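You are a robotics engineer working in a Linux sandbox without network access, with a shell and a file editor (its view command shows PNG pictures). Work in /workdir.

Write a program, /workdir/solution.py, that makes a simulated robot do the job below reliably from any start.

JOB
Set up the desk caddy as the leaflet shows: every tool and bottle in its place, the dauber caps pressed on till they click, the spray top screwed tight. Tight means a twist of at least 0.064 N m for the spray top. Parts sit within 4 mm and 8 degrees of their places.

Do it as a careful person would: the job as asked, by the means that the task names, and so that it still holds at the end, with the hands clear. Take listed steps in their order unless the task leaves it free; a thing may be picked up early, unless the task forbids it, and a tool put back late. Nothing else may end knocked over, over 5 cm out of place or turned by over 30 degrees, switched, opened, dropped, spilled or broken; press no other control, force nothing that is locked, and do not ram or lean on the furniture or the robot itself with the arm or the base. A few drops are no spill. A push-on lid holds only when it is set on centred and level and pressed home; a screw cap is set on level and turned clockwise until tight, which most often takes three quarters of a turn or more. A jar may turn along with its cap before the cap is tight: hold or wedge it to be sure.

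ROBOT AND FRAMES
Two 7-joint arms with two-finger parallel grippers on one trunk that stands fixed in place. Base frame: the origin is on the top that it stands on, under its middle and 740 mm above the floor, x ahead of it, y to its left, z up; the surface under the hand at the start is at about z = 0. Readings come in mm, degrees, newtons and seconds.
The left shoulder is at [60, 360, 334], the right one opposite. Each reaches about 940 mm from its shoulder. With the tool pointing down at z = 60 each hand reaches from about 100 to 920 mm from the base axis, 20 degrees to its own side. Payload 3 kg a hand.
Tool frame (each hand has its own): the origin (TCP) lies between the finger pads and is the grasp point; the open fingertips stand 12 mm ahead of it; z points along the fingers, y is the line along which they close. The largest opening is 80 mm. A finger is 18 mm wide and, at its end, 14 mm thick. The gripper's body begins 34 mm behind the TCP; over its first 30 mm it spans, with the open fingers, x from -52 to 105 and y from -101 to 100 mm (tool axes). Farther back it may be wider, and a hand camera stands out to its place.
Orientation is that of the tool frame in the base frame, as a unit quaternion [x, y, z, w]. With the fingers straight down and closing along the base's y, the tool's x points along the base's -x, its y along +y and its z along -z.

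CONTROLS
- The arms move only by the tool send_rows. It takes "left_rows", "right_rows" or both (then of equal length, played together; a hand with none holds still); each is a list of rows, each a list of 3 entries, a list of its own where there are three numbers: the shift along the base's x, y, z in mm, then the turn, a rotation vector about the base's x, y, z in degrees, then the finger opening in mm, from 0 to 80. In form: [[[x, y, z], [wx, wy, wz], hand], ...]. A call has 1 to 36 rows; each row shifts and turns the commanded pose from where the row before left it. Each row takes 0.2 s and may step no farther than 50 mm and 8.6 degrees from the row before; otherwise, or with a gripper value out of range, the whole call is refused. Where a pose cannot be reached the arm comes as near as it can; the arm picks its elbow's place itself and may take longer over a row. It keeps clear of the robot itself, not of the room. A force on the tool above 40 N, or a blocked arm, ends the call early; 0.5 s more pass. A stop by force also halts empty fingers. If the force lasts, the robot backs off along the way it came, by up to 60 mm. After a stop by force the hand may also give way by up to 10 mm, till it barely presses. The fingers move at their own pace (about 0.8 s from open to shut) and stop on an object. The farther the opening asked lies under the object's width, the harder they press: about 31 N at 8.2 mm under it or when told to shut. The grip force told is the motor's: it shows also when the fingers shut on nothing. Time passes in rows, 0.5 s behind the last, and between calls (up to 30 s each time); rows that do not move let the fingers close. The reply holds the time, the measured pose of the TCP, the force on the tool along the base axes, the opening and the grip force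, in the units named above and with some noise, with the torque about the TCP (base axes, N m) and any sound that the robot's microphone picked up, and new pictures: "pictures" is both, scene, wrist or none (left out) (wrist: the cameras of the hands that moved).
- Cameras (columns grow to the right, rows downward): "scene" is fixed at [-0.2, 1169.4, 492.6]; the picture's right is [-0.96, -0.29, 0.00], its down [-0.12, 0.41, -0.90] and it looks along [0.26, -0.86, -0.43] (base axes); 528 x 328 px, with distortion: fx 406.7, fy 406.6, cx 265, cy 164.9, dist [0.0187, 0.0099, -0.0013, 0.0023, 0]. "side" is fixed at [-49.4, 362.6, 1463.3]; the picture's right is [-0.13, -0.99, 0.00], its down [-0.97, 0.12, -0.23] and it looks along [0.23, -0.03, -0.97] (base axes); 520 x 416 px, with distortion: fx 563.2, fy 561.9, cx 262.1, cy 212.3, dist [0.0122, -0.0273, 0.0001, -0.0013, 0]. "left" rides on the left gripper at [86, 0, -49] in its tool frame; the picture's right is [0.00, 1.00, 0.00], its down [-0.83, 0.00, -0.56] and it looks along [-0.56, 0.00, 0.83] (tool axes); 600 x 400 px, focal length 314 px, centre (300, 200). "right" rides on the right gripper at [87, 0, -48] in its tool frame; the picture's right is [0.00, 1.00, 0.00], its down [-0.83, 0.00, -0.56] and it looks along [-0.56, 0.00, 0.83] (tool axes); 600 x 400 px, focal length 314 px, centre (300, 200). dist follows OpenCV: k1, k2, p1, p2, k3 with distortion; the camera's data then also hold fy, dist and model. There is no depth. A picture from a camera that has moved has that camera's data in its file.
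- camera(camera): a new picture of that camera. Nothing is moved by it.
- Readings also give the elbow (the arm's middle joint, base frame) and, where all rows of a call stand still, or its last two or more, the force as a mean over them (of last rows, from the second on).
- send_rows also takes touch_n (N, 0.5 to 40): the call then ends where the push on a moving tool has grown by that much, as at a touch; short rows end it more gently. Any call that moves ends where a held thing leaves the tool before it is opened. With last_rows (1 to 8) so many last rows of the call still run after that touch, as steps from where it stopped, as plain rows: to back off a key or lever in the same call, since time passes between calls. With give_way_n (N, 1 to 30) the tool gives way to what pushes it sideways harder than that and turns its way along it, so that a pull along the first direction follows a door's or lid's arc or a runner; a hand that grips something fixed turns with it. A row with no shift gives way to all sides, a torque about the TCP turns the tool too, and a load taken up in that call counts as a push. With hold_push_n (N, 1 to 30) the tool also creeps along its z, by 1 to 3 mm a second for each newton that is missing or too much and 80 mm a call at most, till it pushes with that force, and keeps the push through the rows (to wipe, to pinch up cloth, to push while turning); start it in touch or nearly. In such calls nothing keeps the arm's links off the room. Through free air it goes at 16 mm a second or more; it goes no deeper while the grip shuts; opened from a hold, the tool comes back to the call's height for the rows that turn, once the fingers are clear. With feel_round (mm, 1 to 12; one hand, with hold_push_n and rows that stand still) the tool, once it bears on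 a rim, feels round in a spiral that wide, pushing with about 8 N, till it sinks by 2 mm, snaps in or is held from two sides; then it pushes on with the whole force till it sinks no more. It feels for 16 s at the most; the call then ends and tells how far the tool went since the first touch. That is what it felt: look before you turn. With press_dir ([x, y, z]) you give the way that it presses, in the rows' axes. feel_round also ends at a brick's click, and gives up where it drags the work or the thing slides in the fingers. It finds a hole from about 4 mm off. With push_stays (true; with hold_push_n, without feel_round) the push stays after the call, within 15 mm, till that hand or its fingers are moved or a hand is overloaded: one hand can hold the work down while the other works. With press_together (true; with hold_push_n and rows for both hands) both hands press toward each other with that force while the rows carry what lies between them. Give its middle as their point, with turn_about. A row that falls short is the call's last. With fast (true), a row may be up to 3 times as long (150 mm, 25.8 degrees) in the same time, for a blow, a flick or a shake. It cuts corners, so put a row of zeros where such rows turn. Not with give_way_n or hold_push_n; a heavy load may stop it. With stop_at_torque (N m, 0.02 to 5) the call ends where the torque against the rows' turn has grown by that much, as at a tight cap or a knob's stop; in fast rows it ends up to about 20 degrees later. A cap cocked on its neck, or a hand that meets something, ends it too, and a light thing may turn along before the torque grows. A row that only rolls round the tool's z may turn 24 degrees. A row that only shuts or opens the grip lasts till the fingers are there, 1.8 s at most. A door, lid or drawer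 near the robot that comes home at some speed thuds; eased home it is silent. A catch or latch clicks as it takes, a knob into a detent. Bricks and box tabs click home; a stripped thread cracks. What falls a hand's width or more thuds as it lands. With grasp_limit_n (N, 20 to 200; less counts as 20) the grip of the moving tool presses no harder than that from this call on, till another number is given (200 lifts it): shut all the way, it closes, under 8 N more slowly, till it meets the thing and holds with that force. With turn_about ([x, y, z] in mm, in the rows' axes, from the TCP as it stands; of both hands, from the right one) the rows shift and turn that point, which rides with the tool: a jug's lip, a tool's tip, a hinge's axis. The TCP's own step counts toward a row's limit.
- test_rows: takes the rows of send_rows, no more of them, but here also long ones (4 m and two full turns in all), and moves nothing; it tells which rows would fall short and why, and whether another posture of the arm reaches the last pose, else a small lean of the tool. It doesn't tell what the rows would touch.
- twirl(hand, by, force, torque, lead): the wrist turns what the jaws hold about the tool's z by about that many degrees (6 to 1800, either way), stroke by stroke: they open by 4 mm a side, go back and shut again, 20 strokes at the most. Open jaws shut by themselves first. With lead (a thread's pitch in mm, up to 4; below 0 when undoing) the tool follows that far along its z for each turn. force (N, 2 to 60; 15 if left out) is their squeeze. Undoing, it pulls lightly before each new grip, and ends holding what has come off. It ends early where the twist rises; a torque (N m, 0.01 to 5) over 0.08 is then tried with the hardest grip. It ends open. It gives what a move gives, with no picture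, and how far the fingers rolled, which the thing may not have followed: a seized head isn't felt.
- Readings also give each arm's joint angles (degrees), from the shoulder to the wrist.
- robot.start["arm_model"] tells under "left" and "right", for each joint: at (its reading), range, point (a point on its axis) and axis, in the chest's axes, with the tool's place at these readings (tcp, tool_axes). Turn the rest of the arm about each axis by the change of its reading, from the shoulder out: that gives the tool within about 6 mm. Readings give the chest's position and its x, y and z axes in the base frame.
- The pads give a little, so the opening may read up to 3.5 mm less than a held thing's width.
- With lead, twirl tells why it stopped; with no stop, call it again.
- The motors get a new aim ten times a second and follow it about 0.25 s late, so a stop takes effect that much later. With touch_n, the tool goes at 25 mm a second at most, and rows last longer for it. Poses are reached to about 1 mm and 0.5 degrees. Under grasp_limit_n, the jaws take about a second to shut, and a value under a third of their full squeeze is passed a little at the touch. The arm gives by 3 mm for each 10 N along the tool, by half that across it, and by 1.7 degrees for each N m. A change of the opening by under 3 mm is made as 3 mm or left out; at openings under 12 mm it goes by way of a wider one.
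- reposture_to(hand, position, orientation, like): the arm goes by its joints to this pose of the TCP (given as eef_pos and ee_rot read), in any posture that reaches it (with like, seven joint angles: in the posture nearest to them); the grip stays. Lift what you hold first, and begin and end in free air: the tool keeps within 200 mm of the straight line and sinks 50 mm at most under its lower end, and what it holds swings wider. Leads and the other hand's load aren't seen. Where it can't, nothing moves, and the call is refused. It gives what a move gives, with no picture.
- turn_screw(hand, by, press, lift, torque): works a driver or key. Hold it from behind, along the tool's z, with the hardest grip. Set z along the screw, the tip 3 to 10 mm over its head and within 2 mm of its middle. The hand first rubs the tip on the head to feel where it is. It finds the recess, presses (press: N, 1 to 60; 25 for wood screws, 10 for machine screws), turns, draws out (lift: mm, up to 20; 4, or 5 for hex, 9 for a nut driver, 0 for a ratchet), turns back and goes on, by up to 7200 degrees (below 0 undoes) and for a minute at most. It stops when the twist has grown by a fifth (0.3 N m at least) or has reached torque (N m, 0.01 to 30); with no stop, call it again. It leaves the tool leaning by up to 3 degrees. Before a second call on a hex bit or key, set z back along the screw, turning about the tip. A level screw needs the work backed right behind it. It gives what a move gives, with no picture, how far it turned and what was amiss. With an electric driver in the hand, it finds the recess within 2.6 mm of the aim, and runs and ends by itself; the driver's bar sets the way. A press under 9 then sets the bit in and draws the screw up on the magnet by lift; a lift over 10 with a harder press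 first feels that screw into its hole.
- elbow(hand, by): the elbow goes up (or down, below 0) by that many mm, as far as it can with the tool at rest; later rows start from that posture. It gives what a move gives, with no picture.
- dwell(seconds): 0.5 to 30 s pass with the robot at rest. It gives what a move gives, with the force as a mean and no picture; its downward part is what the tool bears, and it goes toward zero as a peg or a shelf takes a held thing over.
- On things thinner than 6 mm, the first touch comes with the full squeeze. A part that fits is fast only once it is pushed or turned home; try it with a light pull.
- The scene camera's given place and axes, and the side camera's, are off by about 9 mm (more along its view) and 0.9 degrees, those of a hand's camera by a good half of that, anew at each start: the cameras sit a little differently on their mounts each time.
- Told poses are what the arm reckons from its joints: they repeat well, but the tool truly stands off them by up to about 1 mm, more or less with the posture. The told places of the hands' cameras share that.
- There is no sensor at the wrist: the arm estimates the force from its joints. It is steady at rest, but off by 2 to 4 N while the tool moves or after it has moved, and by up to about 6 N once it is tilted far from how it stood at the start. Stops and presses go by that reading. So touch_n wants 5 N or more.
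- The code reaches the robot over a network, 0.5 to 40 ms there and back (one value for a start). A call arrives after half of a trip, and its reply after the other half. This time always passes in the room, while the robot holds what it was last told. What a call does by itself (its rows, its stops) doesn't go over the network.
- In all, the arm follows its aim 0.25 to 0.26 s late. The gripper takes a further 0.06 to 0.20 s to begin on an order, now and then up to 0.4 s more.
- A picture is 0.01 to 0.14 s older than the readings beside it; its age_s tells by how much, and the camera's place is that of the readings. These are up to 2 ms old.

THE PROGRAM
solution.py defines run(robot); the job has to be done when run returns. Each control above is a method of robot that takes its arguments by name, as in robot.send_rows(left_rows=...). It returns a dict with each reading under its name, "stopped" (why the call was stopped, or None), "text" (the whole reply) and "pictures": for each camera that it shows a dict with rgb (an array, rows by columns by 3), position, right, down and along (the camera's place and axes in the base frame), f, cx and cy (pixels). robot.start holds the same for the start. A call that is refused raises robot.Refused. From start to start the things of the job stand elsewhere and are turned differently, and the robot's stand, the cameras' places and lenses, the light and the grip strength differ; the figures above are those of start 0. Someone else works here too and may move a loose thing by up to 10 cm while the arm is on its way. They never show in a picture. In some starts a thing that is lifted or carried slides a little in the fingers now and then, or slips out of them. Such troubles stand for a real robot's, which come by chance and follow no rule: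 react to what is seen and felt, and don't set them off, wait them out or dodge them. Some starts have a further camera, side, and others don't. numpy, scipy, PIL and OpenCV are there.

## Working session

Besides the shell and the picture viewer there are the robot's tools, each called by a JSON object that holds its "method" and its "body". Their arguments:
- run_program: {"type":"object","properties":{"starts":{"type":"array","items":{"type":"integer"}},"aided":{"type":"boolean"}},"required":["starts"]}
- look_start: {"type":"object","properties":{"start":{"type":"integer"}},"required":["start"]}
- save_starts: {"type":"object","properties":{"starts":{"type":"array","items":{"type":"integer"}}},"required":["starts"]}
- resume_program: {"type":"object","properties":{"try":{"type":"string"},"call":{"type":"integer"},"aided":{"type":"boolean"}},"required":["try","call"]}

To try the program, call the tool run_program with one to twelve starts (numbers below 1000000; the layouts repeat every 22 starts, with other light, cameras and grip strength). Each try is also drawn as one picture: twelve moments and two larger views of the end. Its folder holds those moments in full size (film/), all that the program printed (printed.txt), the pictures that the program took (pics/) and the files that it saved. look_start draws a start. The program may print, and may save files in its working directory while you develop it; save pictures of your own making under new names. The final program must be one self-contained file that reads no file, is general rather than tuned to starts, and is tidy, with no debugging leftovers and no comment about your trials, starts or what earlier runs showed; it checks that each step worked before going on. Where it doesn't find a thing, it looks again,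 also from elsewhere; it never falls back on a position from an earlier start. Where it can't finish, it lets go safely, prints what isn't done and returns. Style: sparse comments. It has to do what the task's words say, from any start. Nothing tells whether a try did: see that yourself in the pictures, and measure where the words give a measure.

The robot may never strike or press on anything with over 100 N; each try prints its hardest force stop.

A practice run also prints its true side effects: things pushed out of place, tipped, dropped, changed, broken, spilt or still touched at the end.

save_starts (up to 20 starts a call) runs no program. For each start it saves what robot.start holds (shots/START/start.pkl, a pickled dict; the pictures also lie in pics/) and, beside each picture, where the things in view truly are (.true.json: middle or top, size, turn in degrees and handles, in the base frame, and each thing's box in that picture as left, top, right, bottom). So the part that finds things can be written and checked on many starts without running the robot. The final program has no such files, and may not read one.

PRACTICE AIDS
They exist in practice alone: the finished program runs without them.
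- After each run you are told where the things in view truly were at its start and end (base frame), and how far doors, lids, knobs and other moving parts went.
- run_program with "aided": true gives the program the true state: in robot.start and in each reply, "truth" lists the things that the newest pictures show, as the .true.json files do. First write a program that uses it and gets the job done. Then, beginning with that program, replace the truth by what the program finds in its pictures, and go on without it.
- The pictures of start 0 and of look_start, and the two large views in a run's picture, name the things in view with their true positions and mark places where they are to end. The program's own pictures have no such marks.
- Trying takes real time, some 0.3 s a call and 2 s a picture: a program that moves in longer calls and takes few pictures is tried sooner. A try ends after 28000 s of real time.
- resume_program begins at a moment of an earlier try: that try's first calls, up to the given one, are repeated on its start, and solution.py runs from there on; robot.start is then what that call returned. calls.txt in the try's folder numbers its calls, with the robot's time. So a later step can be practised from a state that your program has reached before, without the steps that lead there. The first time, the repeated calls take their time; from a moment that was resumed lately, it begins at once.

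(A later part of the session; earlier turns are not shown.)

```bash
cd /workdir && cat src/75_lookout.py
```

```text
# ---------------------------------------------------------------- looking

CERTAIN, SURE, LIKELY = 0.45, 0.38, 0.15
SURVEY = [(440, y) for y in (665, 475, 285, 95)] + [(200, y) for y in (95, 285, 475, 665)]


def around(point, by):
    return np.maximum(point[:2] - by, DESK[0]), np.minimum(point[:2] + by, DESK[1])


class Lookout:
    def __init__(self, pilot):
        self.pilot, self.planner = pilot, pilot.planner
        self.world, self.arms = self.planner.world, self.planner.arms

    def backdrop(self, arm):
        """The robot's own parts, where this arm's camera might take them for something else."""
        screens = arm.link_screens()[:17] + self.planner.other(arm).link_screens()
        return screens + [part.corners.reshape(-1, 3) for part in SHAPES["mast"].parts]

    def survey(self, scatter=0):
        """Pictures of the whole desk from above, by one arm after the other."""
        views = []
        for arm in self.arms:
            for x, y in SURVEY + DICE.uniform(-scatter, scatter, (len(SURVEY), 2)):
                for yaw in (0, -35, 35, -70):
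                    R = tool_axes(yaw * arm.side, 34 if x < 320 else 42 + scatter / 5)
                    tool = Pose((x, y * arm.side, 420) - R @ EYE.p, R)
                    q, ok = (v[0] for v in arm.chain.postures(tool.p[None], R[None]))
                    ok &= arm.chain.slack(q) > 4
                    if ok.any() and arm.swing(tool, q[ok.argmax()]):
                        views.append(arm.look().without(*self.backdrop(arm), edge=1))
                        break
            arm.swing(arm.berth.tool, arm.berth.posture)
        return views

    def look_at(self, point, distances, taken=(), arms=None, alone=True):
        """A new view of a point, by the free hand that has it easiest."""
        options = []
        for arm in arms or self.planner.free_arms():
            stations = self.planner.viewpoints(arm, point, distances, taken, alone)
            if stations:
                options.append((stations[0].cost + 2 * arm.parked, arm, stations))
        if not options:
            raise NoWay("there is nowhere to look from")
        _, arm, stations = min(options, key=lambda option: option[0])
        self.pilot.travel(arm, stations, opening=80, alone=alone)
        return arm.look()

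    def calibrate(self, views, *slacks):
        caddy, cameras = self.world["caddy"], [arm.camera for arm in self.arms]
        for slack in slacks:
            caddy.pose, _ = fit(caddy.shape, caddy.pose, views, (10, 10, 0, 0, 0, 5), slack=slack, cameras=cameras)
            for camera in cameras:
                place_by_fingers([view for view in views if view.camera is camera][:8])

    def take_stock(self):
        """Finds the caddy, learns on it how the cameras sit, and finds all the rest."""
        world, caddy = self.world, self.world["caddy"]
        for arm in self.arms:
            arm.glide(arm.pose.at_height(380))
        for arm in self.arms:
            arm.swing(arm.berth.tool, arm.berth.posture)
        for scatter in (0, 50):
            views = self.survey(scatter)
            if self.find_caddy(views):
                break
        else:
            raise Setback("the caddy is nowhere to be seen")
        world.map_clutter(views)
        self.find_leaflet(views)
        for arm in self.arms[::-1]:
            close = []
            for _ in range(2):
                with suppress(NoWay):
                    close.append(self.look_at(caddy.pose(UP * 30), (240, 460), close, [arm]))
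            views += close
            self.calibrate(views, 3, 1.5)
        self.find_all(views)

    def find_caddy(self, views):
        world, caddy = self.world, self.world["caddy"]
        caddy.pose, sure = world.find(caddy, views)
        if sure > LIKELY:
            self.calibrate(views, 10, 6)
            either_way = [world.settle(caddy, caddy.pose @ flat_pose(0, 0, 0, yaw), views, BARE, 14)[0] for yaw in (0, 180)]
            caddy.pose, sure = max((world.settle(caddy, pose, views, BARE) for pose in either_way), key=lambda found: found[1])
            self.calibrate(views, 6, 3, 2)
        return sure > 0.25

    def find_leaflet(self, views):
        leaflet, y = self.world["leaflet"], self.world["caddy"].pose.p[1]
        pose, sure = self.world.find(leaflet, views, ((400, y - 300), (800, y + 300)))
        if sure > 0.2:
            fits = [fit(leaflet.shape, pose @ Pose((aside, 0, 0)), views, (8, 8, 0.3, 0.1, 0.1, 2), slack=10)
                    for aside in range(-80, 81, 8)]
            leaflet.pose = max(fits, key=lambda fitted: fitted[1])[0]
            self.world.wall = leaflet.pose(leaflet.shape.corners)[:, 0].max()

    def find_all(self, views):
        world = self.world
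        for name in (*STANDS, "cup", *WELLS, *CAPS, "spray top"):
            thing = world[name]
            if thing.pose is None:
                pose, sure = world.find(thing, views, shape=LOADED.get(name))
                thing.pose = pose if sure > SURE else None
                for rider, place in STANDS.get(name, {}).items() if thing.pose else ():
                    pose, sure = world.settle(world[rider], thing.pose @ place, views, world.relief(clutter=False), 2)
                    if sure > LIKELY:
                        world[rider].pose, world[rider].host = pose, thing
        world.map_clutter(views)
        for thing in world.things.values():
            if thing.pose is not None:
                world.explain_clutter(thing)

    def sight(self, thing, views, enough=CERTAIN):
        """Tells whether the views show the thing about where it should be, and notes exactly where."""
        relief = self.world.relief(thing, clutter=False)
        pose, sure = self.world.settle(thing, thing.pose, views, relief)
        if not sure:
            # With no clear edge in sight, the colours have to tell.
            like, seen = self.world.likeness(thing, thing.pose, views, relief)
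            pose, sure = thing.pose, 0.6 * like * (seen > 0.1)
        if sure > enough:
            self.world.move(thing, pose)
            thing.doubted = False
            if thing.kind == "cup" and thing.seated and abs(twist(pose.R @ self.world.seat(thing).R.T)) > 6:
                thing.host = None
        return sure > enough

    def audit(self, view):
        """Notes what the view should show and doesn't."""
        world = self.world
        for thing in world.things.values():
            loose = thing.host is None and thing.pose is not None and all(arm.held is not thing for arm in self.arms)
            if loose and thing.name != "leaflet" and norm(thing.centre - view.pose.p) < 450:
                like, seen = world.likeness(thing, thing.pose, [view], world.relief(thing, clutter=False))
                thing.doubted |= bool(seen > 0.2 and like < LIKELY)

    def spot(self, thing, views, area):
        """Looks for a thing in the views: where it was, on its stand, or standing or lying anywhere in the area."""
        world = self.world
        if thing.pose is not None:
            if self.sight(thing, views):
                return True
            stand = thing.host if thing.host and thing.host.name in STANDS else None
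            if stand and self.spot(stand, views, area) and self.sight(thing, views, LIKELY):
                return True
        best, sure = None, SURE
        for floor, tilt in product((0, 30, 20, 14, FLOOR) if thing.name in SEATS else (0,), thing.shape.rests):
            shape = LOADED.get(thing.name) if thing.pose is None else None
            pose, surer = world.find(thing, views, area, [thing.shape.resting(tilt, floor)], shape)
            if surer > sure:
                best, sure = pose, surer + 0.03
        if thing.pose is not None and self.sight(thing, views, LIKELY if best is None else sure - 0.1):
            return True
        if best is not None:
            world.place(thing, best)
        return best is not None

    def seek(self, thing):
        """Looks for a thing from several sides where it was last or should be, then all over the desk."""
        world = self.world
        for name, load in STANDS.items():
            if thing.name in load and thing.pose is None and thing.last_place is None:
                if world[name].pose is None:
                    self.seek(world[name])
                thing.pose, thing.host = world[name].pose @ load[thing.name], world[name]
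        views, near = [], thing.last_place if thing.pose is None else thing.centre
        for reach in (150, 200, 300) if near is not None else ():
            with suppress(NoWay):
                views.append(self.look_at(near * (1, 1, 0), (120 + reach, 300 + reach), views))
            if len(views) > 1 and self.spot(thing, views, around(near, reach + thing.shape.reach)):
                for other in world.things.values():
                    if other.doubted:
                        self.sight(other, views)
                return
        for arm in self.arms:
            self.pilot.park(arm)
        if not self.spot(thing, self.survey(50), DESK):
            world.lose(thing, near)
            raise Impasse(f"the {thing.name} is nowhere to be seen")

    def check_hold(self, arm, views):
        """Measures how the thing sits in the fingers. The hand's own camera can only suspect that it has slid."""
        thing, (hold, level), own = arm.held, arm.taken, views[0].camera is arm.camera
        frame, relief = arm.pose @ level, self.world.relief(thing, *self.world.riders(thing), clutter=False)
        if own and thing.kind in TOOLS:
            return

        def fitted(pose, sigma):
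            pose, support = fit(thing.shape, pose, views, sigma, frame, relief.hides, 2.0 if own else 3.0)
            return pose, support * self.world.likeness(thing, pose, views, relief)[0]

        pose, sure = fitted(arm.pose @ hold, (0.4, 0.2, 0.6, 0.3, 0.4, 0.3) if own else (2, 1.5, 2, 0.7, 1.5, 0.7))
        slid, _ = polish(thing.shape, pose, views, (10, 0.5, 10, 0.5, 8, 0.5), frame, rounds=7, count=200)
        slid, surer = fitted(slid, (3, 0.2 if own else 1.5, 3, 0.3, 3, 0.3))
        far = norm(slid(thing.shape.corners) - pose(thing.shape.corners)).max() > 4
        arm.slid = arm.pose.inv() @ slid if far and surer > sure + (0.12 if own else 0.04) else None
        if arm.slid and (not own or arm.balks > 1):
            pose, sure, arm.taken, arm.slid = slid, surer, (arm.slid, level), None
        if sure < 0.1 and arm.width < 2:
            raise Dropped(arm)
        arm.hold, thing.pose = arm.pose.inv() @ pose, pose

    def caddy_in(self, views, held):
        """The caddy's pose as these views have it, with their cameras' errors."""
        caddy = self.world["caddy"]
        hidden = self.world.relief(held, caddy, clutter=False).hides
        views = [view.without(held.pose(held.shape.points[::5])) for view in views]
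        return fit(caddy.shape, caddy.pose, views, (2, 2, 1, 0.3, 0.3, 1), hidden=hidden, slack=2.0)[0]

    def witness(self, arm):
        """Views by the other hand of what this one holds over its seat, brought in line with each other."""
        views, other = [], self.planner.other(arm)
        other.trail.clear()
        for _ in range(3):
            with suppress(NoWay):
                if len(views) < 2:
                    view = self.look_at(arm.held.pose.p, (220, 520), views, [other], alone=False)
                    views.append(view.without(*arm.screens(), edge=3))
        other.retrace()
        for view in views[1:]:
            view.told = self.caddy_in(views[:1], arm.held) @ self.caddy_in([view], arm.held).inv() @ view.told
        return views

    def sight_seat(self, thing, views):
        """Where the held thing belongs, as these views show it, or None if they don't."""
        world, caddy = self.world, self.world["caddy"]
        host, views = world[SEATS[thing.name].host], [view.without(thing.pose(thing.shape.points[::5])) for view in views]
        if not self.sight(caddy, views, LIKELY):
            return None
        pose = self.caddy_in(views, thing)
        if host is not caddy:
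            relief, sigma = world.relief(thing, host, clutter=False), (1, 1, 0.1, 0.05, 0.05, 3 * host.shape.order)
            pose = fit(host.shape, pose @ caddy.pose.inv() @ host.pose, views, sigma, hidden=relief.hides, slack=2)[0]
            like, seen = world.likeness(host, pose, views, relief)
            if seen > 0.05 and like < LIKELY:
                return None
        seat = pose @ SEATS[thing.name].place
        return flat_pose(*seat.p, twist(seat.R))

    def inspect(self):
        """Looks the caddy over, and doubts what doesn't show in its seat."""
        world, views = self.world, []
        for _ in range(3):
            with suppress(NoWay):
                views.append(self.look_at(world["caddy"].pose(UP * 40), (280, 420), views))
        for thing in world.things.values():
            if thing.seated:
                like, seen = world.likeness(thing, thing.pose, views, world.relief(thing, clutter=False))
                thing.doubted = bool(seen > 0.1 and like < 2 * LIKELY)
```

```bash
cd /workdir && cat src/40_world.py
```

```text
# ---------------------------------------------------------------- world

CELL, COARSE = 2.0, 5
GRID_LOW, GRID_SIZE = np.array([-400.0, -1100.0]), np.array([650, 1100])
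DESK = np.array([-40.0, -850.0]), np.array([720.0, 900.0])


def cells(points):
    return tuple(np.moveaxis(np.clip((points[..., :2] - GRID_LOW) / CELL, 0, GRID_SIZE - 1).astype(int), -1, 0))


def widen(heights, mm):
    n = int(round(mm / CELL))
    square = int(round(0.41 * n))
    heights = cv2.dilate(heights, np.ones((2 * square + 1,) * 2, np.uint8))
    return cv2.dilate(heights, cv2.getStructuringElement(cv2.MORPH_CROSS, (3, 3)), iterations=n - square)


def stamp(heights, points):
    np.maximum.at(heights, cells(points), points[:, 2].astype(np.float32))


class Relief:
    """The height of whatever stands on the desk. What is clear of it stays clear when it is lifted."""

    def __init__(self, heights):
        self.widened = {0: heights}

    def height(self, points, margin=0):
        if margin not in self.widened:
            self.widened[margin] = widen(self.widened[0], margin)
        return self.widened[margin][cells(points)]

    def hides(self, points, eye):
        path = points[:, None] + unit(eye - points)[:, None] * np.arange(3, 200, 2.5)[:, None]
        nearer = norm(path - points[:, None]) < norm(eye - points)[:, None]
        return (nearer & (path[..., 2] < self.height(path) - 1.5)).any(1)


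def by_handle(pose, views, relief):
    """The cup's pose, turned to where its handle shows."""
    views = [view.without(pose(SHAPES["cup"].parts[0].corners.reshape(-1, 3)), edge=1) for view in views]
    yaws, points = np.arange(0, 360, 3.0), pose(HANDLE.skin[0])
    shown = max(np.mean((view.codes(view.project(points)[0]) != BLIND) & ~relief.hides(points, view.pose.p))
                for view in views)
    score = match(HANDLE, np.tile(pose.p, (len(yaws), 1)), pose.R @ rz(yaws), views)
    best = score.argmax() if score.max() > max(score[0] + 0.1, 0.2 if shown > 0.4 else 0.45) else 0
    return pose @ flat_pose(0, 0, 0, yaws[best])


def by_mouth(pose, view):
    """A standing cap's pose, turned over if need be: from near by, its hollow shows darker than its rim."""
    upright = pose if pose.tilt() < 90 else pose @ CAP_OVER
    eye, shades = upright.inv()(view.pose.p) - CAP_OVER.p, []
    for radii in ((2, 4, 6, 8, 10, 11, 12), (14.7,)):
        rings = np.vstack([radius * rz(np.arange(0, 360, 10.0))[:, :, 0] for radius in radii])
        uv = view.project(upright(rings + CAP_OVER.p))[0]
        shades.append(view.sample(view.rgb.mean(2), uv)[view.codes(uv) != BLIND])
    if upright.tilt() > 20 or not 0.35 * norm(eye) < eye[2] or norm(eye) > 200 or min(map(len, shades)) < 24:
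        return pose
    return upright @ CAP_OVER if np.percentile(shades[0], 12) < 0.84 * np.percentile(shades[1], 70) else upright


class Thing:
    def __init__(self, name):
        self.name, self.kind = name, "cap" if name in CAPS else name
        self.shape = SHAPES[self.kind]
        self.pose = self.host = self.last_place = None
        self.last_axis = UP
        self.fast = self.doubted = False
        self.twists = []

    @property
    def centre(self):
        return self.pose(self.shape.centre)

    @property
    def seated(self):
        return self.host is not None and self.name in SEATS and self.host.name == SEATS[self.name].host


class World:
    def __init__(self, shoulders):
        self.things = {name: Thing(name) for name in ("caddy", "leaflet", *STANDS, *SEATS)}
        self.wall = 630.0
        self.robot, self.keep_out = np.zeros((2, *GRID_SIZE), np.float32)
        stamp(self.robot, SHAPES["mast"].points)
        for shoulder in shoulders:
            stamp(self.robot, SHAPES["pedestal"].points + shoulder * (1, 1, 0))
            stamp(self.keep_out, SHAPES["keep-out"].points + shoulder * (1, 1, 0))
        self.clutter = np.full(GRID_SIZE, 280, np.float32)
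        self.bulk = np.zeros(GRID_SIZE, bool)

    def __getitem__(self, name):
        return self.things[name]

    def riders(self, host):
        direct = [thing for thing in self.things.values() if thing.host is host]
        return direct + [rider for thing in direct for rider in self.riders(thing)]

    def move(self, thing, pose):
        """Gives a thing a new pose; whatever stands in it goes along."""
        for rider in self.riders(thing):
            rider.pose = pose @ thing.pose.inv() @ rider.pose
        thing.pose = pose

    def place(self, thing, pose):
        """Notes a thing that has turned up somewhere new."""
        if thing.name in SEATS or thing.pose is None:
            self.lose(thing, pose.p)
        else:
            self.move(thing, pose)
        if thing.kind == "cap" and pose.R[:, 2] @ thing.last_axis < -0.5:
            pose = pose @ CAP_OVER
        thing.pose, thing.doubted, thing.fast, thing.twists = pose, False, False, []
        self.explain_clutter(thing)

    def lose(self, thing, near):
        for lost in (*self.riders(thing), thing):
            lost.last_axis = lost.last_axis if lost.pose is None else lost.pose.R[:, 2]
            lost.pose, lost.host, lost.last_place, lost.doubted = None, None, near, False

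    def seat(self, thing):
        """Where a thing belongs, once its host is in place too."""
        host = self[SEATS[thing.name].host]
        return (self.seat(host) if host.name in SEATS and not host.seated else host.pose) @ SEATS[thing.name].place

    def relief(self, *without, clutter=True, as_seated=()):
        heights = self.robot.copy()
        if clutter:
            heights = np.max([heights, self.keep_out, self.clutter], 0)
            heights[int((self.wall - GRID_LOW[0]) / CELL):] = 2000
        for thing in self.things.values():
            if thing in as_seated:
                stamp(heights, self.seat(thing)(thing.shape.points))
            elif thing.pose is not None and thing not in without:
                stamp(heights, thing.pose(thing.shape.points))
        return Relief(heights)

    def map_clutter(self, views):
        """Outlines, from the bare desk that shows around it, all that is neither desk nor a known thing."""
        step, levels = CELL * COARSE, np.arange(0, 290, 20.0)
        size = GRID_SIZE // COARSE
        floor = np.dstack([*np.meshgrid(*(GRID_LOW[k] + step * (np.arange(size[k]) + 0.5) for k in (0, 1)), indexing="ij"),
                           np.zeros(size)])
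        voxels = floor[:, :, None] + levels[:, None] * UP
        free = np.zeros(voxels.shape[:3], bool)
        for view in views:
            bare = cv2.erode((LIKENESS[view.code, 0] > 0.5).astype(np.uint8), np.ones((3, 3), np.uint8))
            uv, depth = view.project(voxels)
            free |= (view.sample(bare, uv) > 0) & (depth > 0)
        known = self.relief(clutter=False).height(floor, 16) > 0
        strange = cv2.morphologyEx((~free[..., 0] & ~known).astype(np.uint8), cv2.MORPH_OPEN, np.ones((2, 2), np.uint8),
                                   anchor=(0, 0))
        strange[floor[..., 0] < DESK[0][0]] = 0
        heights = strange * np.minimum(np.cumprod(~free, 2).sum(2) * 20 + 10, 280)
        bulk = cv2.morphologyEx(strange, cv2.MORPH_OPEN, np.ones((9, 9), np.uint8))
        self.clutter, bulk = (np.kron(v, np.ones((COARSE, COARSE))).astype(np.float32) for v in (heights, bulk))
        self.clutter, self.bulk = widen(self.clutter, 6), widen(bulk, 8) > 0

    def explain_clutter(self, thing):
        """Takes a thing that has been found out of the clutter."""
        footprint = np.zeros(GRID_SIZE, np.float32)
        footprint[cells(thing.pose(thing.shape.points))] = 1
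        self.clutter[(widen(footprint, 60) > 0) & ~self.bulk] = 0

    def likeness(self, thing, pose, views, relief):
        """How far the thing's colours show where it would be seen, and how much of it would be seen."""
        P, N, C = thing.shape.skin
        total = weight = 0.0
        for view in views:
            eye = view.pose.p
            ray = unit(pose.inv()(eye) - P)
            uv, depth = view.project(pose(P))
            code = view.codes(uv)
            k = np.flatnonzero(((ray * N).sum(1) > 0.2) & (code != BLIND) & (depth > 10))
            path = P[k, None] + ray[k, None] * np.geomspace(2, 2 * thing.shape.reach, 10)[:, None]
            k = k[~thing.shape.holds(path).any(1) & ~relief.hides(pose(P[k]), eye)]
            total, weight = total + LENIENT[code[k], C[k]].sum(), weight + len(k)
        return total / max(weight, 1), weight / len(P)

    def settle(self, thing, pose, views, relief, slack=3.0):
        """Fits a thing that rests on a level floor; gives its pose and how sure it is."""
        turning = thing.shape.order > 0 or 20 < pose.tilt() < 160
        if thing.kind == "cup" and pose.tilt() < 20:
            pose = by_handle(fit(thing.shape, pose, views, (slack, slack, 0, 0, 0, 0), slack=slack)[0], views, relief)
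        sigma = (slack, slack, 0.3, 0.1, 0.1, 60 * slack / thing.shape.reach * turning)
        fitted, support = fit(thing.shape, pose, views, sigma, hidden=relief.hides, slack=slack)
        R = rz(twist(fitted.R @ pose.R.T)) @ pose.R
        level = Pose(fitted(thing.shape.centre) - R @ thing.shape.centre, R).at_height(pose.p[2])
        return level, support * self.likeness(thing, fitted, views, relief)[0]

    def find(self, thing, views, area=DESK, rests=None, shape=None):
        """The likeliest place of a thing that nothing else is known to take up, and how sure it is."""
        shape, leaflet = shape or thing.shape, self["leaflet"]
        if area is DESK and leaflet.pose is not None:
            views = [view.without(leaflet.pose(leaflet.shape.corners), edge=1) for view in views]
        relief = self.relief(thing, *self.riders(thing), clutter=False)
        rests = rests or [shape.resting(shape.rests[0])]
        floor = max(rest(shape.corners)[:, 2].min() for rest in rests)

        def allowed(points):
            borne = (relief.height(points) < floor + 4) & (relief.height(points, 20) > floor - 4)
            return borne & ~(self.bulk[cells(points)] & (shape.reach < 150))

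        best = None, 0.0
        for score, pose in search(shape, views, *area, rests, allowed):
            skin = pose(shape.skin[0])
            if np.mean(skin[:, 2] < relief.height(skin) - 3) < 0.3 and score > 0.15:
                model = copy.copy(thing)
                model.shape = shape
                pose, sure = self.settle(model, pose, views, relief, max(4.0, shape.reach / 12))
                if np.sqrt(sure * score) > best[1]:
                    best = pose, np.sqrt(sure * score)
        return best
```

```bash
cd /workdir && cat src/80_job.py
```

```text
# ---------------------------------------------------------------- the job

PITCH, TIGHT, NOTCH = 3.0, 0.085, 15
PECKS = [(0, 0), (2, 0), (-2, 0), (0, 2), (0, -2), (4, 0), (-4, 0), (0, 4), (0, -4)]


class Job:
    def __init__(self, robot):
        readings = dict(robot.start)
        self.arms = [Arm(name, robot, readings) for name in HANDS]
        self.world = World([arm.chain.shoulder for arm in self.arms])
        self.planner = Planner(self.world, self.arms)
        self.pilot = Pilot(self.planner)
        self.lookout = Lookout(self.pilot)
        self.things = [self.world[name] for name in SEATS]

    def holder(self, thing):
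        return next((arm for arm in self.arms if arm.held is thing), None)

    def done(self, thing):
        return thing.seated and not thing.doubted and (thing.fast or thing.kind not in ("cap", "spray top"))

    def reach(self, thing, pick):
        """Grips a thing after a close look at it; gives the height from which the hand came down."""
        arm, grip, planned = pick.arm, pick.grip, levelled(thing, thing.pose)
        hover = hover_over(thing, planned, grip)
        station = self.pilot.travel(arm, pick.stations, hover, grip.opening)
        hold, view = station.tool.inv() @ planned, arm.look()
        found = self.lookout.spot(thing, [view], around(thing.centre, 120))
        if found and thing.kind == "cap":
            thing.pose = by_mouth(thing.pose, view)
        goal = levelled(thing, thing.pose) @ hold.inv()
        self.lookout.audit(view)
        thing.doubted = not found or norm(goal.p - station.tool.p) > 12
        if norm(goal.p - station.tool.p) > 6 or norm(rotvec(goal.R @ station.tool.R.T)) > 8 or not (found and arm.can_glide(goal)):
            raise Setback("it isn't where it was")
        if arm.feel((goal.raised(hover - 2), 5), (goal, 5)) and arm.pose.p[2] > goal.p[2] + 2:
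            self.planner.barred.append((arm, station.tool))
            raise Bump(arm)
        off = arm.pose.inv()(goal.p) * (1, 0, 1)
        arm.grasp(thing, hold.shifted(off), grip)
        return hover

    def take(self, thing, pick):
        arm, hover = pick.arm, self.reach(thing, pick)
        self.lookout.check_hold(arm, [arm.glide(arm.pose.raised(hover), mm=10, look=True)])

    def shove(self, thing, arm, stations, shift):
        """Pushes a thing along the desk with the shut fingertips."""
        station = self.pilot.travel(arm, stations, 40, 0)
        self.planner.barred.append((arm, station.tool))
        if not arm.can_glide(station.tool, station.tool.shifted(0.7 * shift)):
            raise NoWay(f"the {arm.name} hand can't push it that way")
        arm.set_fingers(0)
        if not arm.feel((station.tool, 5)):
            arm.feel((station.tool.shifted(shift), 4), force=10)
        moved, back = (arm.pose.p - station.tool.p) * (1, 1, 0), arm.pose.shifted(-6 * unit(shift))
        self.world.lose(thing, thing.centre + moved)
        arm.glide(back, back.raised(40), mm=10)
        if norm(moved) < 15:
            raise Setback("it won't slide")

    def hand_over(self, giver, taken, stations):
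        thing, taker, opening = giver.held, self.planner.other(giver), taken.opening + 12
        self.pilot.travel(giver, stations[:1])
        self.pilot.travel(taker, stations[1:], opening=opening, alone=False)
        giver.glide(backed(stations[0].tool, -MEETING_GAP))

        def seen_from(tool):
            return taker.glide(tool, look=True).without(*giver.screens(), edge=3)

        try:
            views = [seen_from(stations[1].tool @ Pose((0, aside, 0))) for aside in (-35, 35)]
            self.lookout.check_hold(giver, views)
            goal = thing.pose @ taken.pose
            if not hands_fit(giver.grip(), taken) or not taker.can_glide(stations[1].tool, backed(goal, 45), goal):
                raise Setback("the hands can't meet")
            taker.glide(stations[1].tool)
            views.append(seen_from(backed(goal, 45)))
            goal = fit(thing.shape, thing.pose, views, (1, 1, 1, 0.5, 0.5, 0.5), slack=1.5)[0] @ taken.pose
            if taker.feel((goal, 5)):
                raise Bump(taker)
            taker.grasp(thing, taken.pose.inv().shifted(taker.pose.inv()(goal.p) * (1, 0, 1)), taken)
        except Setback:
            self.planner.barred.append((taker, stations[1].tool))
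            taker.set_fingers(opening)
            taker.glide(stations[1].tool)
            raise
        giver.let_go(giver.grip().opening + 10)
        giver.glide(stations[0].tool)
        taker.glide(backed(taker.pose, 50))

    def release(self, arm):
        """Lets go of what has been set down, and gives the view from above it."""
        thing, grip = arm.held, arm.grip()
        arm.ease()
        arm.let_go(grip.opening)
        return arm.glide(arm.pose.raised(hover_over(thing, thing.pose, grip)), mm=15, look=True)

    def put_down(self, arm, stations, pose):
        thing = arm.held
        self.pilot.travel(arm, stations, 40)
        self.lookout.check_hold(arm, [arm.look()])
        lows = [(arm.pose @ hold)(thing.shape.corners)[:, 2].min() for hold in (arm.hold, arm.slid or arm.hold)]
        arm.feel((arm.pose.raised(5 - min(lows)), 4), (arm.pose.raised(-max(lows) - 5), 1.5), force=6)
        view = self.release(arm)
        near = thing.centre
        thing.pose = pose.shifted((near - pose(thing.shape.centre)) * (1, 1, 0))
        if not self.lookout.spot(thing, [view], around(near, 40)):
            self.world.lose(thing, near)

    def aim(self, arm):
        """The tool's pose with the held thing in its seat, by a fresh look at both, and whether its own camera looked."""
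        thing, seat = arm.held, None
        plain = thing.kind not in (*TOOLS, "divider") and not arm.balks
        plain = plain and arm.sees(self.world.seat(thing)(UP * SEATS[thing.name].depth))
        for own in (True, False, True) if plain else (False, True):
            views = [arm.look()] if own else self.lookout.witness(arm)
            if views:
                self.lookout.check_hold(arm, views)
                seat = None if plain and arm.slid else self.lookout.sight_seat(thing, views)
            if seat:
                break
            plain = False
        else:
            host = self.world[SEATS[thing.name].host]
            host.doubted = self.world["caddy"].doubted = True
            raise Setback(f"the {host.name} doesn't look as it should")
        if thing.shape.order:
            R = min(seat.R @ spins_of(thing), key=lambda R: norm(rotvec(R @ thing.pose.R.T)))
        else:
            R = aligned(thing.pose.R[:, 2], UP) @ thing.pose.R
        return Pose(seat.p, R) @ arm.hold.inv(), own

    def lower(self, arm, goal, depth):
        """Lowers the load gently past the rim and on till it stands; gives how far above its seat it ends."""
        legs = [(goal.raised(depth + up), mm) for up, mm in ((9, 4), (4, 2), (-4, 1))]
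        if not arm.feel(*(leg for leg in legs if leg[0].p[2] < arm.pose.p[2] - 1), force=6):
            arm.feel(*[(goal.raised(4), 5)] * (depth > 14), (goal.raised(-5), 2))
        return arm.pose.p[2] - goal.p[2]

    def find_way_in(self, arm, goal):
        """Lowers the load into its seat, feeling for the way where it meets a rim; tells whether it got there."""
        kind, depth = arm.held.kind, SEATS[arm.held.name].depth
        slack = 0.4 * depth if kind in TOOLS else 4 if kind == "spray top" else 3
        above, would_drag = self.lower(arm, goal, depth), kind in ("spray top", *CUP_HOLES)
        for x, y in PECKS if would_drag else ():
            if slack < above < depth + 5:
                aside = goal.shifted(rz(heading(goal.R[:, 1]) - 90) @ (x, y, 0))
                arm.glide(arm.pose.at_height(goal.p[2] + depth + 5), aside.raised(depth + 5), mm=6)
                above = self.lower(arm, aside, depth)
        if not would_drag and slack < above < depth + 5:
            arm.push(arm.still(10), 10, feel_round=4)
            arm.feel((arm.pose.at_height(goal.p[2] - 5), 3))
        return abs(arm.pose.p[2] - goal.p[2]) < slack

    def insert(self, arm, stations):
        thing, depth = arm.held, SEATS[arm.held.name].depth
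        station = self.pilot.travel(arm, stations, depth + HOVER)
        for _ in range(3):
            goal, own = self.aim(arm)
            if norm(goal.p - station.tool.p) > 10 or norm(rotvec(goal.R @ station.tool.R.T)) > 6:
                raise Setback("it has shifted in the fingers")
            above = goal.raised(depth + 12)
            if not own or (norm((above.p - arm.pose.p)[:2]) < 3 and norm(rotvec(goal.R @ arm.pose.R.T)) < 1.5):
                break
            arm.glide(above, mm=10)
        if not self.find_way_in(arm, goal):
            arm.ease()
            arm.glide(arm.pose.at_height(max(arm.pose.p[2] + 10, goal.p[2] + depth + HOVER)), mm=10)
            raise Setback("it won't go in")
        if thing.kind == "spray top":
            return self.screw(arm)
        view = self.release(arm)
        thing.pose, thing.host, thing.fast = self.world.seat(thing), self.world[SEATS[thing.name].host], "snap" in arm.heard
        seen = thing.kind in TOOLS or self.lookout.sight(thing, [view], LIKELY)
        thing.doubted = thing.kind == "cup" or arm.balks > 0 or not seen

    def press(self, cap):
        """Pushes a cap home with the shut fingertips."""
        top = cap.pose(UP * cap.shape.height)
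        options = [(stations[0].cost + 3 * arm.parked, arm, stations) for arm in self.arms
                   if (stations := self.planner.press_points(arm, top))]
        if not options:
            raise Impasse("no hand gets at it")
        _, arm, stations = min(options, key=lambda option: option[0])
        station = self.pilot.travel(arm, stations, 10, 0)
        arm.set_fingers(0)
        arm.heard = ""
        arm.feel((station.tool.raised(-9), 2))
        for _ in range(2):
            if "snap" not in arm.heard:
                arm.push(arm.still(12), 30)
        cap.fast, proud = "snap" in arm.heard, arm.pose.p[2] > station.tool.p[2]
        arm.ease()
        arm.glide(station.tool.raised(10), mm=10)
        if not cap.fast:
            cap.doubted, cap.host = True, None if proud else cap.host
            raise Setback("it didn't click")

    def screw(self, arm):
        """Turns the top on its neck till it is tight, pushing on it so that the bottle stands fast."""
        top, start, width = arm.held, arm.pose, arm.width
        axis, twists, before = Pose(top.pose.p), top.twists, len(top.twists)
        arm.held, top.host = None, self.world[SEATS[top.name].host]
        relief = self.world.relief(top, top.host)

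        def rolled(angle, notches):
            sunk = np.diff(np.minimum(7, PITCH * NOTCH / 360 * np.array([before, notches])))
            return (axis @ Pose(R=rz(angle)) @ axis.inv() @ start).raised(-sunk[0])

        def free(sense):
            for angle in range(0, 120, NOTCH):
                tool = rolled(sense * (angle + NOTCH), 99)
                if np.isinf(self.planner.room(tool.p[None], tool.R[None], 30, relief)[0]) or not arm.can_glide(tool):
                    return angle
            return 120

        def rise(count):
            """How far the last twists lie over those of the first turn, when the thread was loose."""
            return np.mean(twists[-count:]) - np.mean(twists[:26]) if len(twists) > 40 else 0.0

        fore = free(-1)
        back = min(free(1), 120 - fore) if fore < 120 else 0
        stroke, push = fore, 18
        while True:
            arm.push(arm.still(5), push)
            for _ in range(stroke // NOTCH):
                arm.push([[[0, 0, 0], [0, 0, -NOTCH / 2], 0]] * 2, push, turn_about=((axis.p - arm.pose.p) * (1, 1, 0)).tolist())
                twists.append(float(arm.reading("wrist_torque")[2]))
            top.fast = bool(max(rise(8) - 0.06, rise(16), rise(40) + 0.015) > TIGHT)
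            if len(twists) > 55 and rise(8) < 0.11:
                push = min(push + 4, 30)
            arm.ease()
            arm.set_fingers(width + 8)
            if top.fast or len(twists) > before + 140 or fore + back == 0:
                break
            stroke, again = fore + back, rolled(back, len(twists))
            arm.glide(arm.pose.towards(again, 0.1))
            arm.glide(again)
            arm.set_fingers(0)
            if abs(arm.width - width) > 3:
                top.doubted = True
                raise Setback("it isn't on its neck")
        top.pose = self.world.seat(top).raised(-6)
        view = arm.glide(arm.pose.raised(40), mm=15, look=True)
        top.doubted = not self.lookout.sight(top, [view], LIKELY)
        if not top.fast:
            raise Impasse("it doesn't feel tight")

    def carry_on(self, arm, errand):
        """One step onward with what the hand holds."""
        grip = arm.grip()
        stations = errand.seatings(arm, grip)
        direct = stations[0].cost if stations and arm.balks < 3 else np.inf
        for cost, taken in islice(errand.passes(arm, grip), 12) if direct > PASS_COST + 3 else ():
            meeting = self.planner.meeting(arm, grip, taken, MEETING_GAP) if cost + 2 < direct else None
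            if meeting:
                return self.hand_over(arm, taken, meeting)
        rest = errand.rest(arm, grip) if errand.resting_cost(grip) + 3 < direct else None
        if rest:
            return self.put_down(arm, *rest)
        if not stations:
            raise Setback("there is nowhere to put it")
        return self.insert(arm, stations)

    def blocker(self, thing):
        """A loose thing that is in the way of taking this one."""
        loose = [other for other in self.things if other is not thing and other.pose is not None and other.host is None
                 and norm(other.centre - thing.centre) < 180]
        loose.sort(key=lambda other: norm(other.centre - thing.centre))
        for count in range(1, 4):
            for others in combinations(loose, count):
                if Errand(self.planner, thing, relief=self.world.relief(thing, *others)).reaching_cost(25) < 25:
                    return others[0]
        return None

    def step(self, thing, to_seat):
        """Does the next thing that this one needs."""
        needed = (self.world["caddy"], self.world[SEATS[thing.name].host], thing)
        for other in self.world.things.values():
            if other.doubted or (other.pose is None and other in needed):
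                return self.lookout.seek(other)
        if thing.seated and thing.kind == "cap":
            return self.press(thing)
        errand = Errand(self.planner, thing, self.world.seat(thing) if to_seat else None)
        arm = self.holder(thing)
        if arm:
            return self.carry_on(arm, errand)
        pick = errand.pick(relays=not thing.seated)
        if pick.arm and thing.seated:
            self.reach(thing, pick)
            return self.screw(pick.arm)
        if pick.arm:
            return self.take(thing, pick)
        if thing.seated:
            raise Impasse("no hand gets at it")
        blocker = self.blocker(thing)
        if blocker:
            return self.set_aside(blocker)
        pick = errand.pinch()
        if pick.arm:
            self.take(thing, pick)
            return self.abandon(pick.arm)
        shove = errand.shove()
        if not shove:
            raise Impasse("no hand gets at it")
        return self.shove(thing, *shove)

    def persist(self, thing, to_seat, finished):
        setbacks = 0
        for _ in range(40):
            if finished():
                return
            try:
                self.step(thing, to_seat)
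            except Setback as setback:
                print(f"{thing.name}: {setback}")
                self.recover(setback)
                setbacks += 0.5 if isinstance(setback, NoWay) else 1
                if setbacks > 7 or isinstance(setback, Impasse):
                    break
        for arm in self.arms:
            if arm.held:
                self.abandon(arm)

    def set_aside(self, thing):
        place = thing.centre
        self.persist(thing, False, lambda: thing.pose is not None and not self.holder(thing) and norm(thing.centre - place) > 40)

    def recover(self, setback):
        if isinstance(setback, Dropped):
            arm, thing = setback.arm, setback.arm.held
            self.world.lose(thing, arm.pose.p)
            arm.let_go(arm.opening + 20)
            arm.call("dwell", seconds=5)
        for thing in self.world.things.values() if isinstance(setback, Bump) else ():
            if thing.pose is not None and thing.host is None and thing.name != "leaflet" and not self.holder(thing):
                thing.doubted |= bool(norm(thing.centre - setback.place) < 80 + thing.shape.reach)
        for arm in self.arms:
            arm.balks += not isinstance(setback, NoWay)
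            if not arm.held and not arm.parked and arm.pose.p[2] < 120:
                with suppress(Setback):
                    if arm.opening == 0 and arm.width > 1:
                        arm.set_fingers(arm.width + 10)
                    arm.glide(arm.pose.raised(20), mm=10)

    def abandon(self, arm):
        """Sets down what can't be brought to its seat."""
        for _ in range(3):
            try:
                rest = arm.held and Errand(self.planner, arm.held).rest(arm, arm.grip())
                if rest:
                    self.put_down(arm, *rest)
            except Setback as setback:
                self.recover(setback)
        if arm.held:
            thing = arm.held
            with suppress(Setback):
                arm.feel((arm.pose.at_height(10), 5))
                self.release(arm)
            arm.held = None
            self.world.lose(thing, arm.pose.p)

    def clear_ways(self, first):
        """Moves aside what would be harder to reach once the things before it, from this one on, stand in the caddy."""
        start = self.things.index(first)
        for k, thing in list(enumerate(self.things))[start + 1:]:
            if thing.pose is not None and not thing.seated:
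                now = Errand(self.planner, thing)
                later = Errand(self.planner, thing, relief=self.world.relief(thing, as_seated=self.things[start:k]))
                cost = later.reaching_cost(16)
                if cost > 16 and (min(now.reaching_cost(), now.pinch().cost) + 3 < cost
                                  or (start and np.isinf(cost) and self.blocker(thing))):
                    self.set_aside(thing)

    def work(self):
        self.lookout.take_stock()
        for _ in range(3):
            for thing in self.things:
                host = self.world[SEATS[thing.name].host]
                if not self.done(thing) and (host.seated or host.name == "caddy"):
                    if thing in self.things[:2]:
                        self.clear_ways(thing)
                    self.planner.barred.clear()
                    self.persist(thing, True, lambda: self.done(thing))
            self.lookout.inspect()
            if all(map(self.done, self.things)):
                break

    def withdraw(self):
        for arm in self.arms:
            with suppress(Setback):
                self.pilot.park(arm)


def run(robot):
    job = Job(robot)
    try:
        job.work()
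    except Setback as setback:
        print(f"Stopped: {setback}")
    job.withdraw()
    left = [thing.name for thing in job.things if not job.done(thing)]
    print("Not done: " + ", ".join(left) if left else "The caddy is set up.")
```

```bash
cd /workdir && cat dev/st.py dev/sv.py dev/rec.py dev/hooks.py dev/sb.py dev/tr.py; ls dev runs | head -150
```

```text
from v import *
class _R:
    class Refused(Exception): pass
    def test_rows(s,**k): return {'text':''}
_LC={}
def rundir(n): return sorted(glob.glob('/workdir/runs/'+n+'*'))[-1]
def logof(n):
    if n not in _LC: _LC[n]=pickle.load(open(rundir(n)+'/log.pkl','rb'))
    return _LC[n]
def state(n,i,after=False):
    """job with readings after call i and the world as before it (or before the next call)"""
    L=logof(n);r=_R();r.start=L[0];j=Job(r);rd=j.arms[0].readings
    for x in L[:i+1]: rd.update({k:v for k,v in x.items() if k!='pictures'})
    w=L[min(i+after,len(L)-1)]['world'];W=j.world;W.wall=w['wall'];P=lambda a:a and Pose(*a)
    for name,(p,h,f) in w['things'].items(): W[name].pose,W[name].host,W[name].fast=P(p),h and W[h],f
    W.clutter=np.kron(L[0]['clutter'],np.ones((5,5),np.float32));W.bulk=np.kron(L[0]['bulk'],np.ones((5,5)))>0
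    for a in j.arms:
        e,t,h,hold,tk,a.opening=w['arms'][a.name];a.camera.error,a.camera.tables=P(e),(list(t) if isinstance(t,list) else [np.array(L[40]['world']['arms'][a.name][1])]*6)
        a.held,a.hold,a.taken=h and W[h],P(hold),tk and tuple(map(P,tk))
        if a.held: a.held.pose=a.pose@a.hold
    j.arm=j.view=None
    for a in j.arms:
        p=(L[i].get('pictures') or {}).get(a.name)
        if p: j.arm,j.view=a,a.view({'pictures':{a.name:{**p,'rgb':cv2.imdecode(p['rgb'],1)}}})
    j.rec=L[i];return j
def picidx(n): return [i for i,r in enumerate(logof(n)) if i and set(r.get('pictures') or ())&set(HANDS)]
def views_of(n,lo,hi):
    out=[]
    for i in picidx(n):
        if lo<=i<=hi:
            j=state(n,i,True);out.append(j.view.without(*j.lookout.backdrop(j.arm),edge=1))
    return out
"""sv.py cols scale[/box] run:i[-j][:names] ...  draws the model's outlines (after the call's processing)"""
import sys; sys.path.insert(0,'/workdir/dev')
from st import *
ims=[];lab=[];sc,_,box=sys.argv[2].partition('/');sc=float(sc)
for a in sys.argv[3:]:
    n,i,*rest=a.split(':');lo,_,hi=i.partition('-')
    for i in [i for i in picidx(n) if int(lo)<=i<=int(hi or lo)]:
        j=state(n,i,True);W=j.world;v=j.view;held=[x.held for x in j.arms];mid=None
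        im=cv2.resize(v.rgb[...,::-1],None,fx=sc,fy=sc,interpolation=cv2.INTER_CUBIC)
        for t in W.things.values():
            if t.pose is None or t.name=='leaflet' or (rest and not any(t.name.startswith(x) for x in rest[0].split(','))): continue
            if rest and t.name.startswith(rest[0].split(',')[0]): mid=(v.project(t.centre)[0]+.5)*sc
            P=outline(t.shape,t.pose,v,W.relief(*held,t,clutter=False).hides if t not in held else None)[0]
            for u in ((v.project(P)[0]+.5)*sc).astype(int):
                if u.min()>=0: im[u[1]:u[1]+1+(sc>2.4),u[0]:u[0]+1+(sc>2.4)]=(0,0,255) if t in held else (0,255,255)
        if box:
            mid=np.clip(mid if mid is not None else (0,0),0,im.shape[1::-1]);im=cv2.getRectSubPix(im,(int(box),)*2,(int(mid[0])+.5,int(mid[1])+.5))[::-1,::-1]
        ims.append(np.ascontiguousarray(im));lab.append(f'{n[-3:]}:{i}{j.arm.name[0]}')
mosaic(ims,'/workdir/view/a.png',int(sys.argv[1]),1,lab)
import pickle as _pickle, traceback as _tb, time as _time, builtins as _b
CAP_T,CAP_N=2100,14
_T=[];LOG=[];_ST={}
def _say(*a):
    _T.append('%d t%.0f '%(_ST.get('n',0),_ST.get('t',0))+' '.join(str(x) for x in a))
    with open('trace.txt','a') as f: f.write(_T[-1]+'\n')
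def print(*a): _say('!!',*a);_b.print(_ST.get('n',0),*a) if len([t for t in _T if ' !! ' in t])<1 or 'one' in str(a[0])[:8] or 'caddy is' in str(a[0]) else None
def _world():
    j=_ST.get('job')
    if not j: return None
    tp=lambda q:None if q is None else (q.p.copy(),q.R.copy())
    return {'things':{n:(tp(t.pose),t.host and t.host.name,t.fast) for n,t in j.world.things.items()},'wall':j.world.wall,
      'arms':{a.name:(tp(a.camera.error),a.camera.tables,a.held and a.held.name,tp(a.hold),a.taken and [tp(x) for x in a.taken],a.opening) for a in j.arms}}
class _Rec:
    def __init__(s,robot):
        s.r=robot; s.start=dict(robot.start); s.Refused=robot.Refused; LOG.append(s.strip(robot.start))
    def strip(s,r):
        r=dict(r); r['pictures']={c:{**p,'rgb':cv2.imencode('.png',p['rgb'],[cv2.IMWRITE_PNG_COMPRESSION,1])[1]} for c,p in (r.get('pictures') or {}).items()}; return r
    def __getattr__(s,n):
        f=getattr(s.r,n)
        def g(**k):
            w=_world();_ST['n']=len(LOG)
            if _ST.get('t',0)>CAP_T or sum(' !! ' in t for t in _T)>CAP_N: raise RuntimeError('dev cap')
            try: r=f(**k)
            except s.Refused as e:
                LOG.append({'call':(n,k),'refused':str(e),'world':w});_say('refused',n,str(e)[:80]); raise
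            LOG.append({**s.strip(r),'call':(n,k),'world':w});_ST['t']=r.get('clock',_ST.get('t',0))
            odd={a:b for a,b in r.items() if any(x in a for x in ('leant','hardest','heard','out of reach','felt','feel')) and 'every row' not in a}
            if odd: _say('  odd',str(odd)[:200])
            if n=='test_rows' and 'fall short' in r['text']: _say('  test',r['text'][r['text'].find('fall short'):][12:90])
            return r
        return g
def _wrap(cls,name,before=None,after=None):
    f=getattr(cls,name)
    def g(s,*a,**k):
        if before: _say(name,before(s,*a,**k))
        r=f(s,*a,**k)
        if after and (txt:=str(after(s,r,*a,**k)))!='[]': _say('  '+name,txt)
        return r
    setattr(cls,name,g)
def _gd(g):
    a=-g.R[:,2];return 's%.0f b%.0f y%.0f'%(g.p[2],np.degrees(np.arccos(np.clip(a[2],-1,1)))*(-1 if g.R[2,0]<0 else 1),heading(g.R[:,1])-90)
def _pd(q): return None if q is None else '%s y%.1f t%.0f'%(q.p.round(1),twist(q.R),q.tilt())
HOOKS
_run=run
def run(robot):
    np.set_printoptions(suppress=True,precision=2,linewidth=170)
    robot=_Rec(robot)
    init=Job.__init__
    def keep(s,r): init(s,r);_ST['job']=s
    Job.__init__=keep
    try: _run(robot)
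    except Exception as e: _say(_tb.format_exc());_b.print('CRASH',repr(e)[:80])
    finally:
        j=_ST.get('job');LOG[0]['clutter']=j and j.world.clutter[::5,::5];LOG[0]['bulk']=j and j.world.bulk[::5,::5];_pickle.dump(LOG,open('log.pkl','wb'))
_wrap(Job,'take',lambda s,t,p:f'{t.name} {p.arm.name} {_gd(p.grip.pose)} c{p.cost:.1f} at {_pd(t.pose)}')
_wrap(Job,'insert',lambda s,a,st:f'{a.held.name} {a.name} {_gd(a.hold.inv())} c{st[0].cost:.1f}')
_wrap(Job,'hand_over',lambda s,a,g,st:f'{a.held.name} {a.name} {_gd(a.hold.inv())} -> {_gd(g.pose)}')
_wrap(Job,'put_down',lambda s,a,st,p:f'{a.held.name} {a.name} {_pd(p)}')
_wrap(Job,'shove',lambda s,t,a,st,sh:f'{t.name} {a.name} {sh.round()}')
_wrap(Job,'abandon',lambda s,a:a.held.name)
_wrap(Job,'press',lambda s,c:c.name)
_wrap(Job,'set_aside',lambda s,c:c.name)
_wrap(Job,'screw',lambda s,a:'',lambda s,r,a:(s.world['spray top'].fast,np.round([np.mean(s.world['spray top'].twists[k:k+8]) for k in range(0,len(s.world['spray top'].twists),8)],2)))
_wrap(Job,'aim',None,lambda s,r,a:f'{(r[0].p-a.pose.p).round(1)} {rotvec(r[0].R@a.pose.R.T).round(1)} {r[1]}')
_wrap(Lookout,'seek',lambda s,t,*a:t.name,lambda s,r,t,*a:_pd(t.pose))
_wrap(Lookout,'inspect',lambda s:'')
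_wrap(Lookout,'calibrate',None,lambda s,r,*a:str([np.r_[x.camera.error.p,rotvec(x.camera.error.R)].round(1).tolist() for x in s.arms])+_pd(s.world['caddy'].pose))
_wrap(World,'find',None,lambda s,r,t,*a,**k:f'{t.name} {_pd(r[0])} {r[1]:.2f}')
_sight=Lookout.sight
def _sight2(s,t,v,*a):
    p0=t.pose;pose,sure=s.world.settle(t,t.pose,v,s.world.relief(t,clutter=False))
    _say('  sight',t.name,(pose(t.shape.centre)-p0(t.shape.centre)).round(1),'%.1f'%twist(pose.R@p0.R.T),'%.2f'%sure);return _sight(s,t,v,*a)
Lookout.sight=_sight2
_ch=Lookout.check_hold
def _ch2(s,a,v,*x,**k):
    h0,t0=a.taken[0],a.taken;r=_ch(s,a,v,*x,**k);t=a.held;rel=s.world.relief(t,clutter=False)
    _say('  hold',(a.taken[1].R.T@(a.hold.p-h0.p)).round(1),rotvec(a.hold.R@h0.R.T).round(1),'like %.2f'%s.world.likeness(t,t.pose,v,rel)[0],'own' if v[0].camera is a.camera else 'wit%d'%len(v),'w',a.width,'SLID'*(a.taken is not t0),'suspect %s'%(a.taken[1].R.T@(a.slid.p-h0.p)).round(1) if a.slid else '');return r
Lookout.check_hold=_ch2
_wrap(Arm,'feel',None,lambda s,r,*l,**k:f'{r} left {(s.pose.p-l[-1][0].p).round(1)} F{s.reading("contact_force").round()}')
_wrap(Arm,'push',None,lambda s,r,*l,**k:f'{s.pose.p.round(1)} Fz{s.reading("contact_force")[2]:.0f} Tz{s.reading("wrist_torque")[2]} {(r["stopped"] or "")[:150]}')
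_wrap(Pilot,'travel',None,lambda s,r,a,*l,**k:f'{a.name} {a.pose.p.round()} c{r.cost:.1f} q{a.posture.round().astype(int).tolist()}')
_wrap(Lookout,'audit',None,lambda s,r,v:[t.name for t in s.world.things.values() if t.doubted])
"""sb.py prefix : setbacks of each try, each with the step before it"""
import sys,glob,re
for run in sorted(glob.glob('/workdir/runs/'+sys.argv[1]+'*')):
    out=[];step='';n=0;last=None
    for l in open(run+'/trace.txt'):
        m=re.match(r'(\d+) t(\d+) (.*)',l)
        if not m:
            if 'Error' in l and 'dev cap' not in l: out.append(l.strip()[:100])
            continue
        t=re.sub(r'\s+',' ',m[3]);last=m
        if m[3].startswith('!!'):
            key=t[3:70]
            if out and out[-1].endswith(key) or (out and out[-1].rstrip('+').endswith(key)): out[-1]+='+'
            else: out.append(f'{m[1]} {key}')
        elif 'odd' in t and 'snap' not in t: out.append(f'{m[1]} {t[:90]}')
        elif re.match('shove|set_aside|abandon',m[3]): out.append(f'{m[1]} {t[:40]}')
    from collections import Counter
    key=lambda o:re.sub(r'\[.*','',o.split(' ',1)[-1]).rstrip('+');C=Counter(map(key,out));S=set();out=[o+(f' (x{C[key(o)]})' if C[key(o)]>1 else '') for o in out if not(key(o) in S or S.add(key(o)))]
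    print(run[-3:],f'L{int(run.split("start")[1])%22} t{last[2]}:',' | '.join(out))
"""tr.py run [lo hi] : compact trace (steps only without a range)"""
import sys,glob,re
run=sorted(glob.glob('/workdir/runs/'+sys.argv[1]+'*'))[-1];lo,hi=map(int,sys.argv[2:4]) if len(sys.argv)>3 else (0,10**6)
seen={};n=0
for l in open(run+'/trace.txt'):
    m=re.match(r'(\d+) t\d+ (.*)',l)
    if not m:
        if "Error" in l and "dev cap" not in l: print(l.rstrip()[:150])
        continue
    i,t=int(m[1]),m[2]
    if not lo<=i<=hi or (len(sys.argv)<4 and t.startswith('  ') and 'odd' not in t): continue
    k=(i,t);seen[k]=seen.get(k,0)+1
    if seen[k]==1:
        print(i,re.sub(r'\s+',' ',t)[:170]);n+=1
        if n>=70: print('...');break
dev:
acc_a.pkl
base0.py
build.py
cal0.py
cal2.pkl
calls.py
drops.py
ed.py
ev.py
exp1.py
exp10.py
exp11.py
exp12.py
exp2.py
exp3.py
exp4.py
exp5.py
exp6.py
exp7.py
exp8.py
exp9.py
exp_meas.py
exp_survey.py
fake.py
fitcol.py
fitcol2.py
fitcol3.py
geo.py
hl.py
hooks.py
ins.py
kin0.py
lg.py
mkfound.py
mosaic.py
ortho.py
pickerr.py
pv.py
rec.py
sb.py
scr.py
slides.py
st.py
survey_acc.pkl
sv.py
swings.pkl
swings2.pkl
t_cal.py
t_cup.py
t_cup2.py
t_fing.py
t_flat.py
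t_keep.py
t_lane.py
t_lane2.py
t_meet.py
t_meet2.py
t_mouth.py
t_near.py
t_one.py
t_own.py
t_pinch.py
t_plan.py
t_plan2.py
t_probe.py
t_probe2.py
t_rack.py
t_ref.py
t_ref2.py
t_refu.py
t_refu2.py
t_refu3.py
t_refu4.py
t_refu5.py
t_refu6.py
t_refu7.py
t_rel.py
t_route.py
t_search.py
t_seeds.py
t_shape.py
t_shove.py
t_stock.py
t_stock2.py
t_stuck.py
t_tests.py
t_why.py
t_world.py
tab.py
top.py
tr.py
tune.py
tune_caddy.py
v.py

runs:
002_start1
004_start0
005_start0
006_start2
007_start2
008_start46
009_start44
009_start45
009_start48
009_start50
009_start52
009_start54
009_start56
009_start57
009_start60
009_start63
009_start65
010_start56
011_start56
012_start56
013_start56
014_start56
015_start56
016_start56
017_start56
018_start56
019_start56
020_start56
021_start56
022_start56
023_start56
024_start100
024_start12
024_start122
024_start144
024_start166
024_start34
024_start56
024_start78
025_start78
026_start56
027_start46
028_start56
029_start49
029_start59
029_start64
030_start49
030_start59
030_start64
031_start220
031_start221
031_start222
031_start223
```

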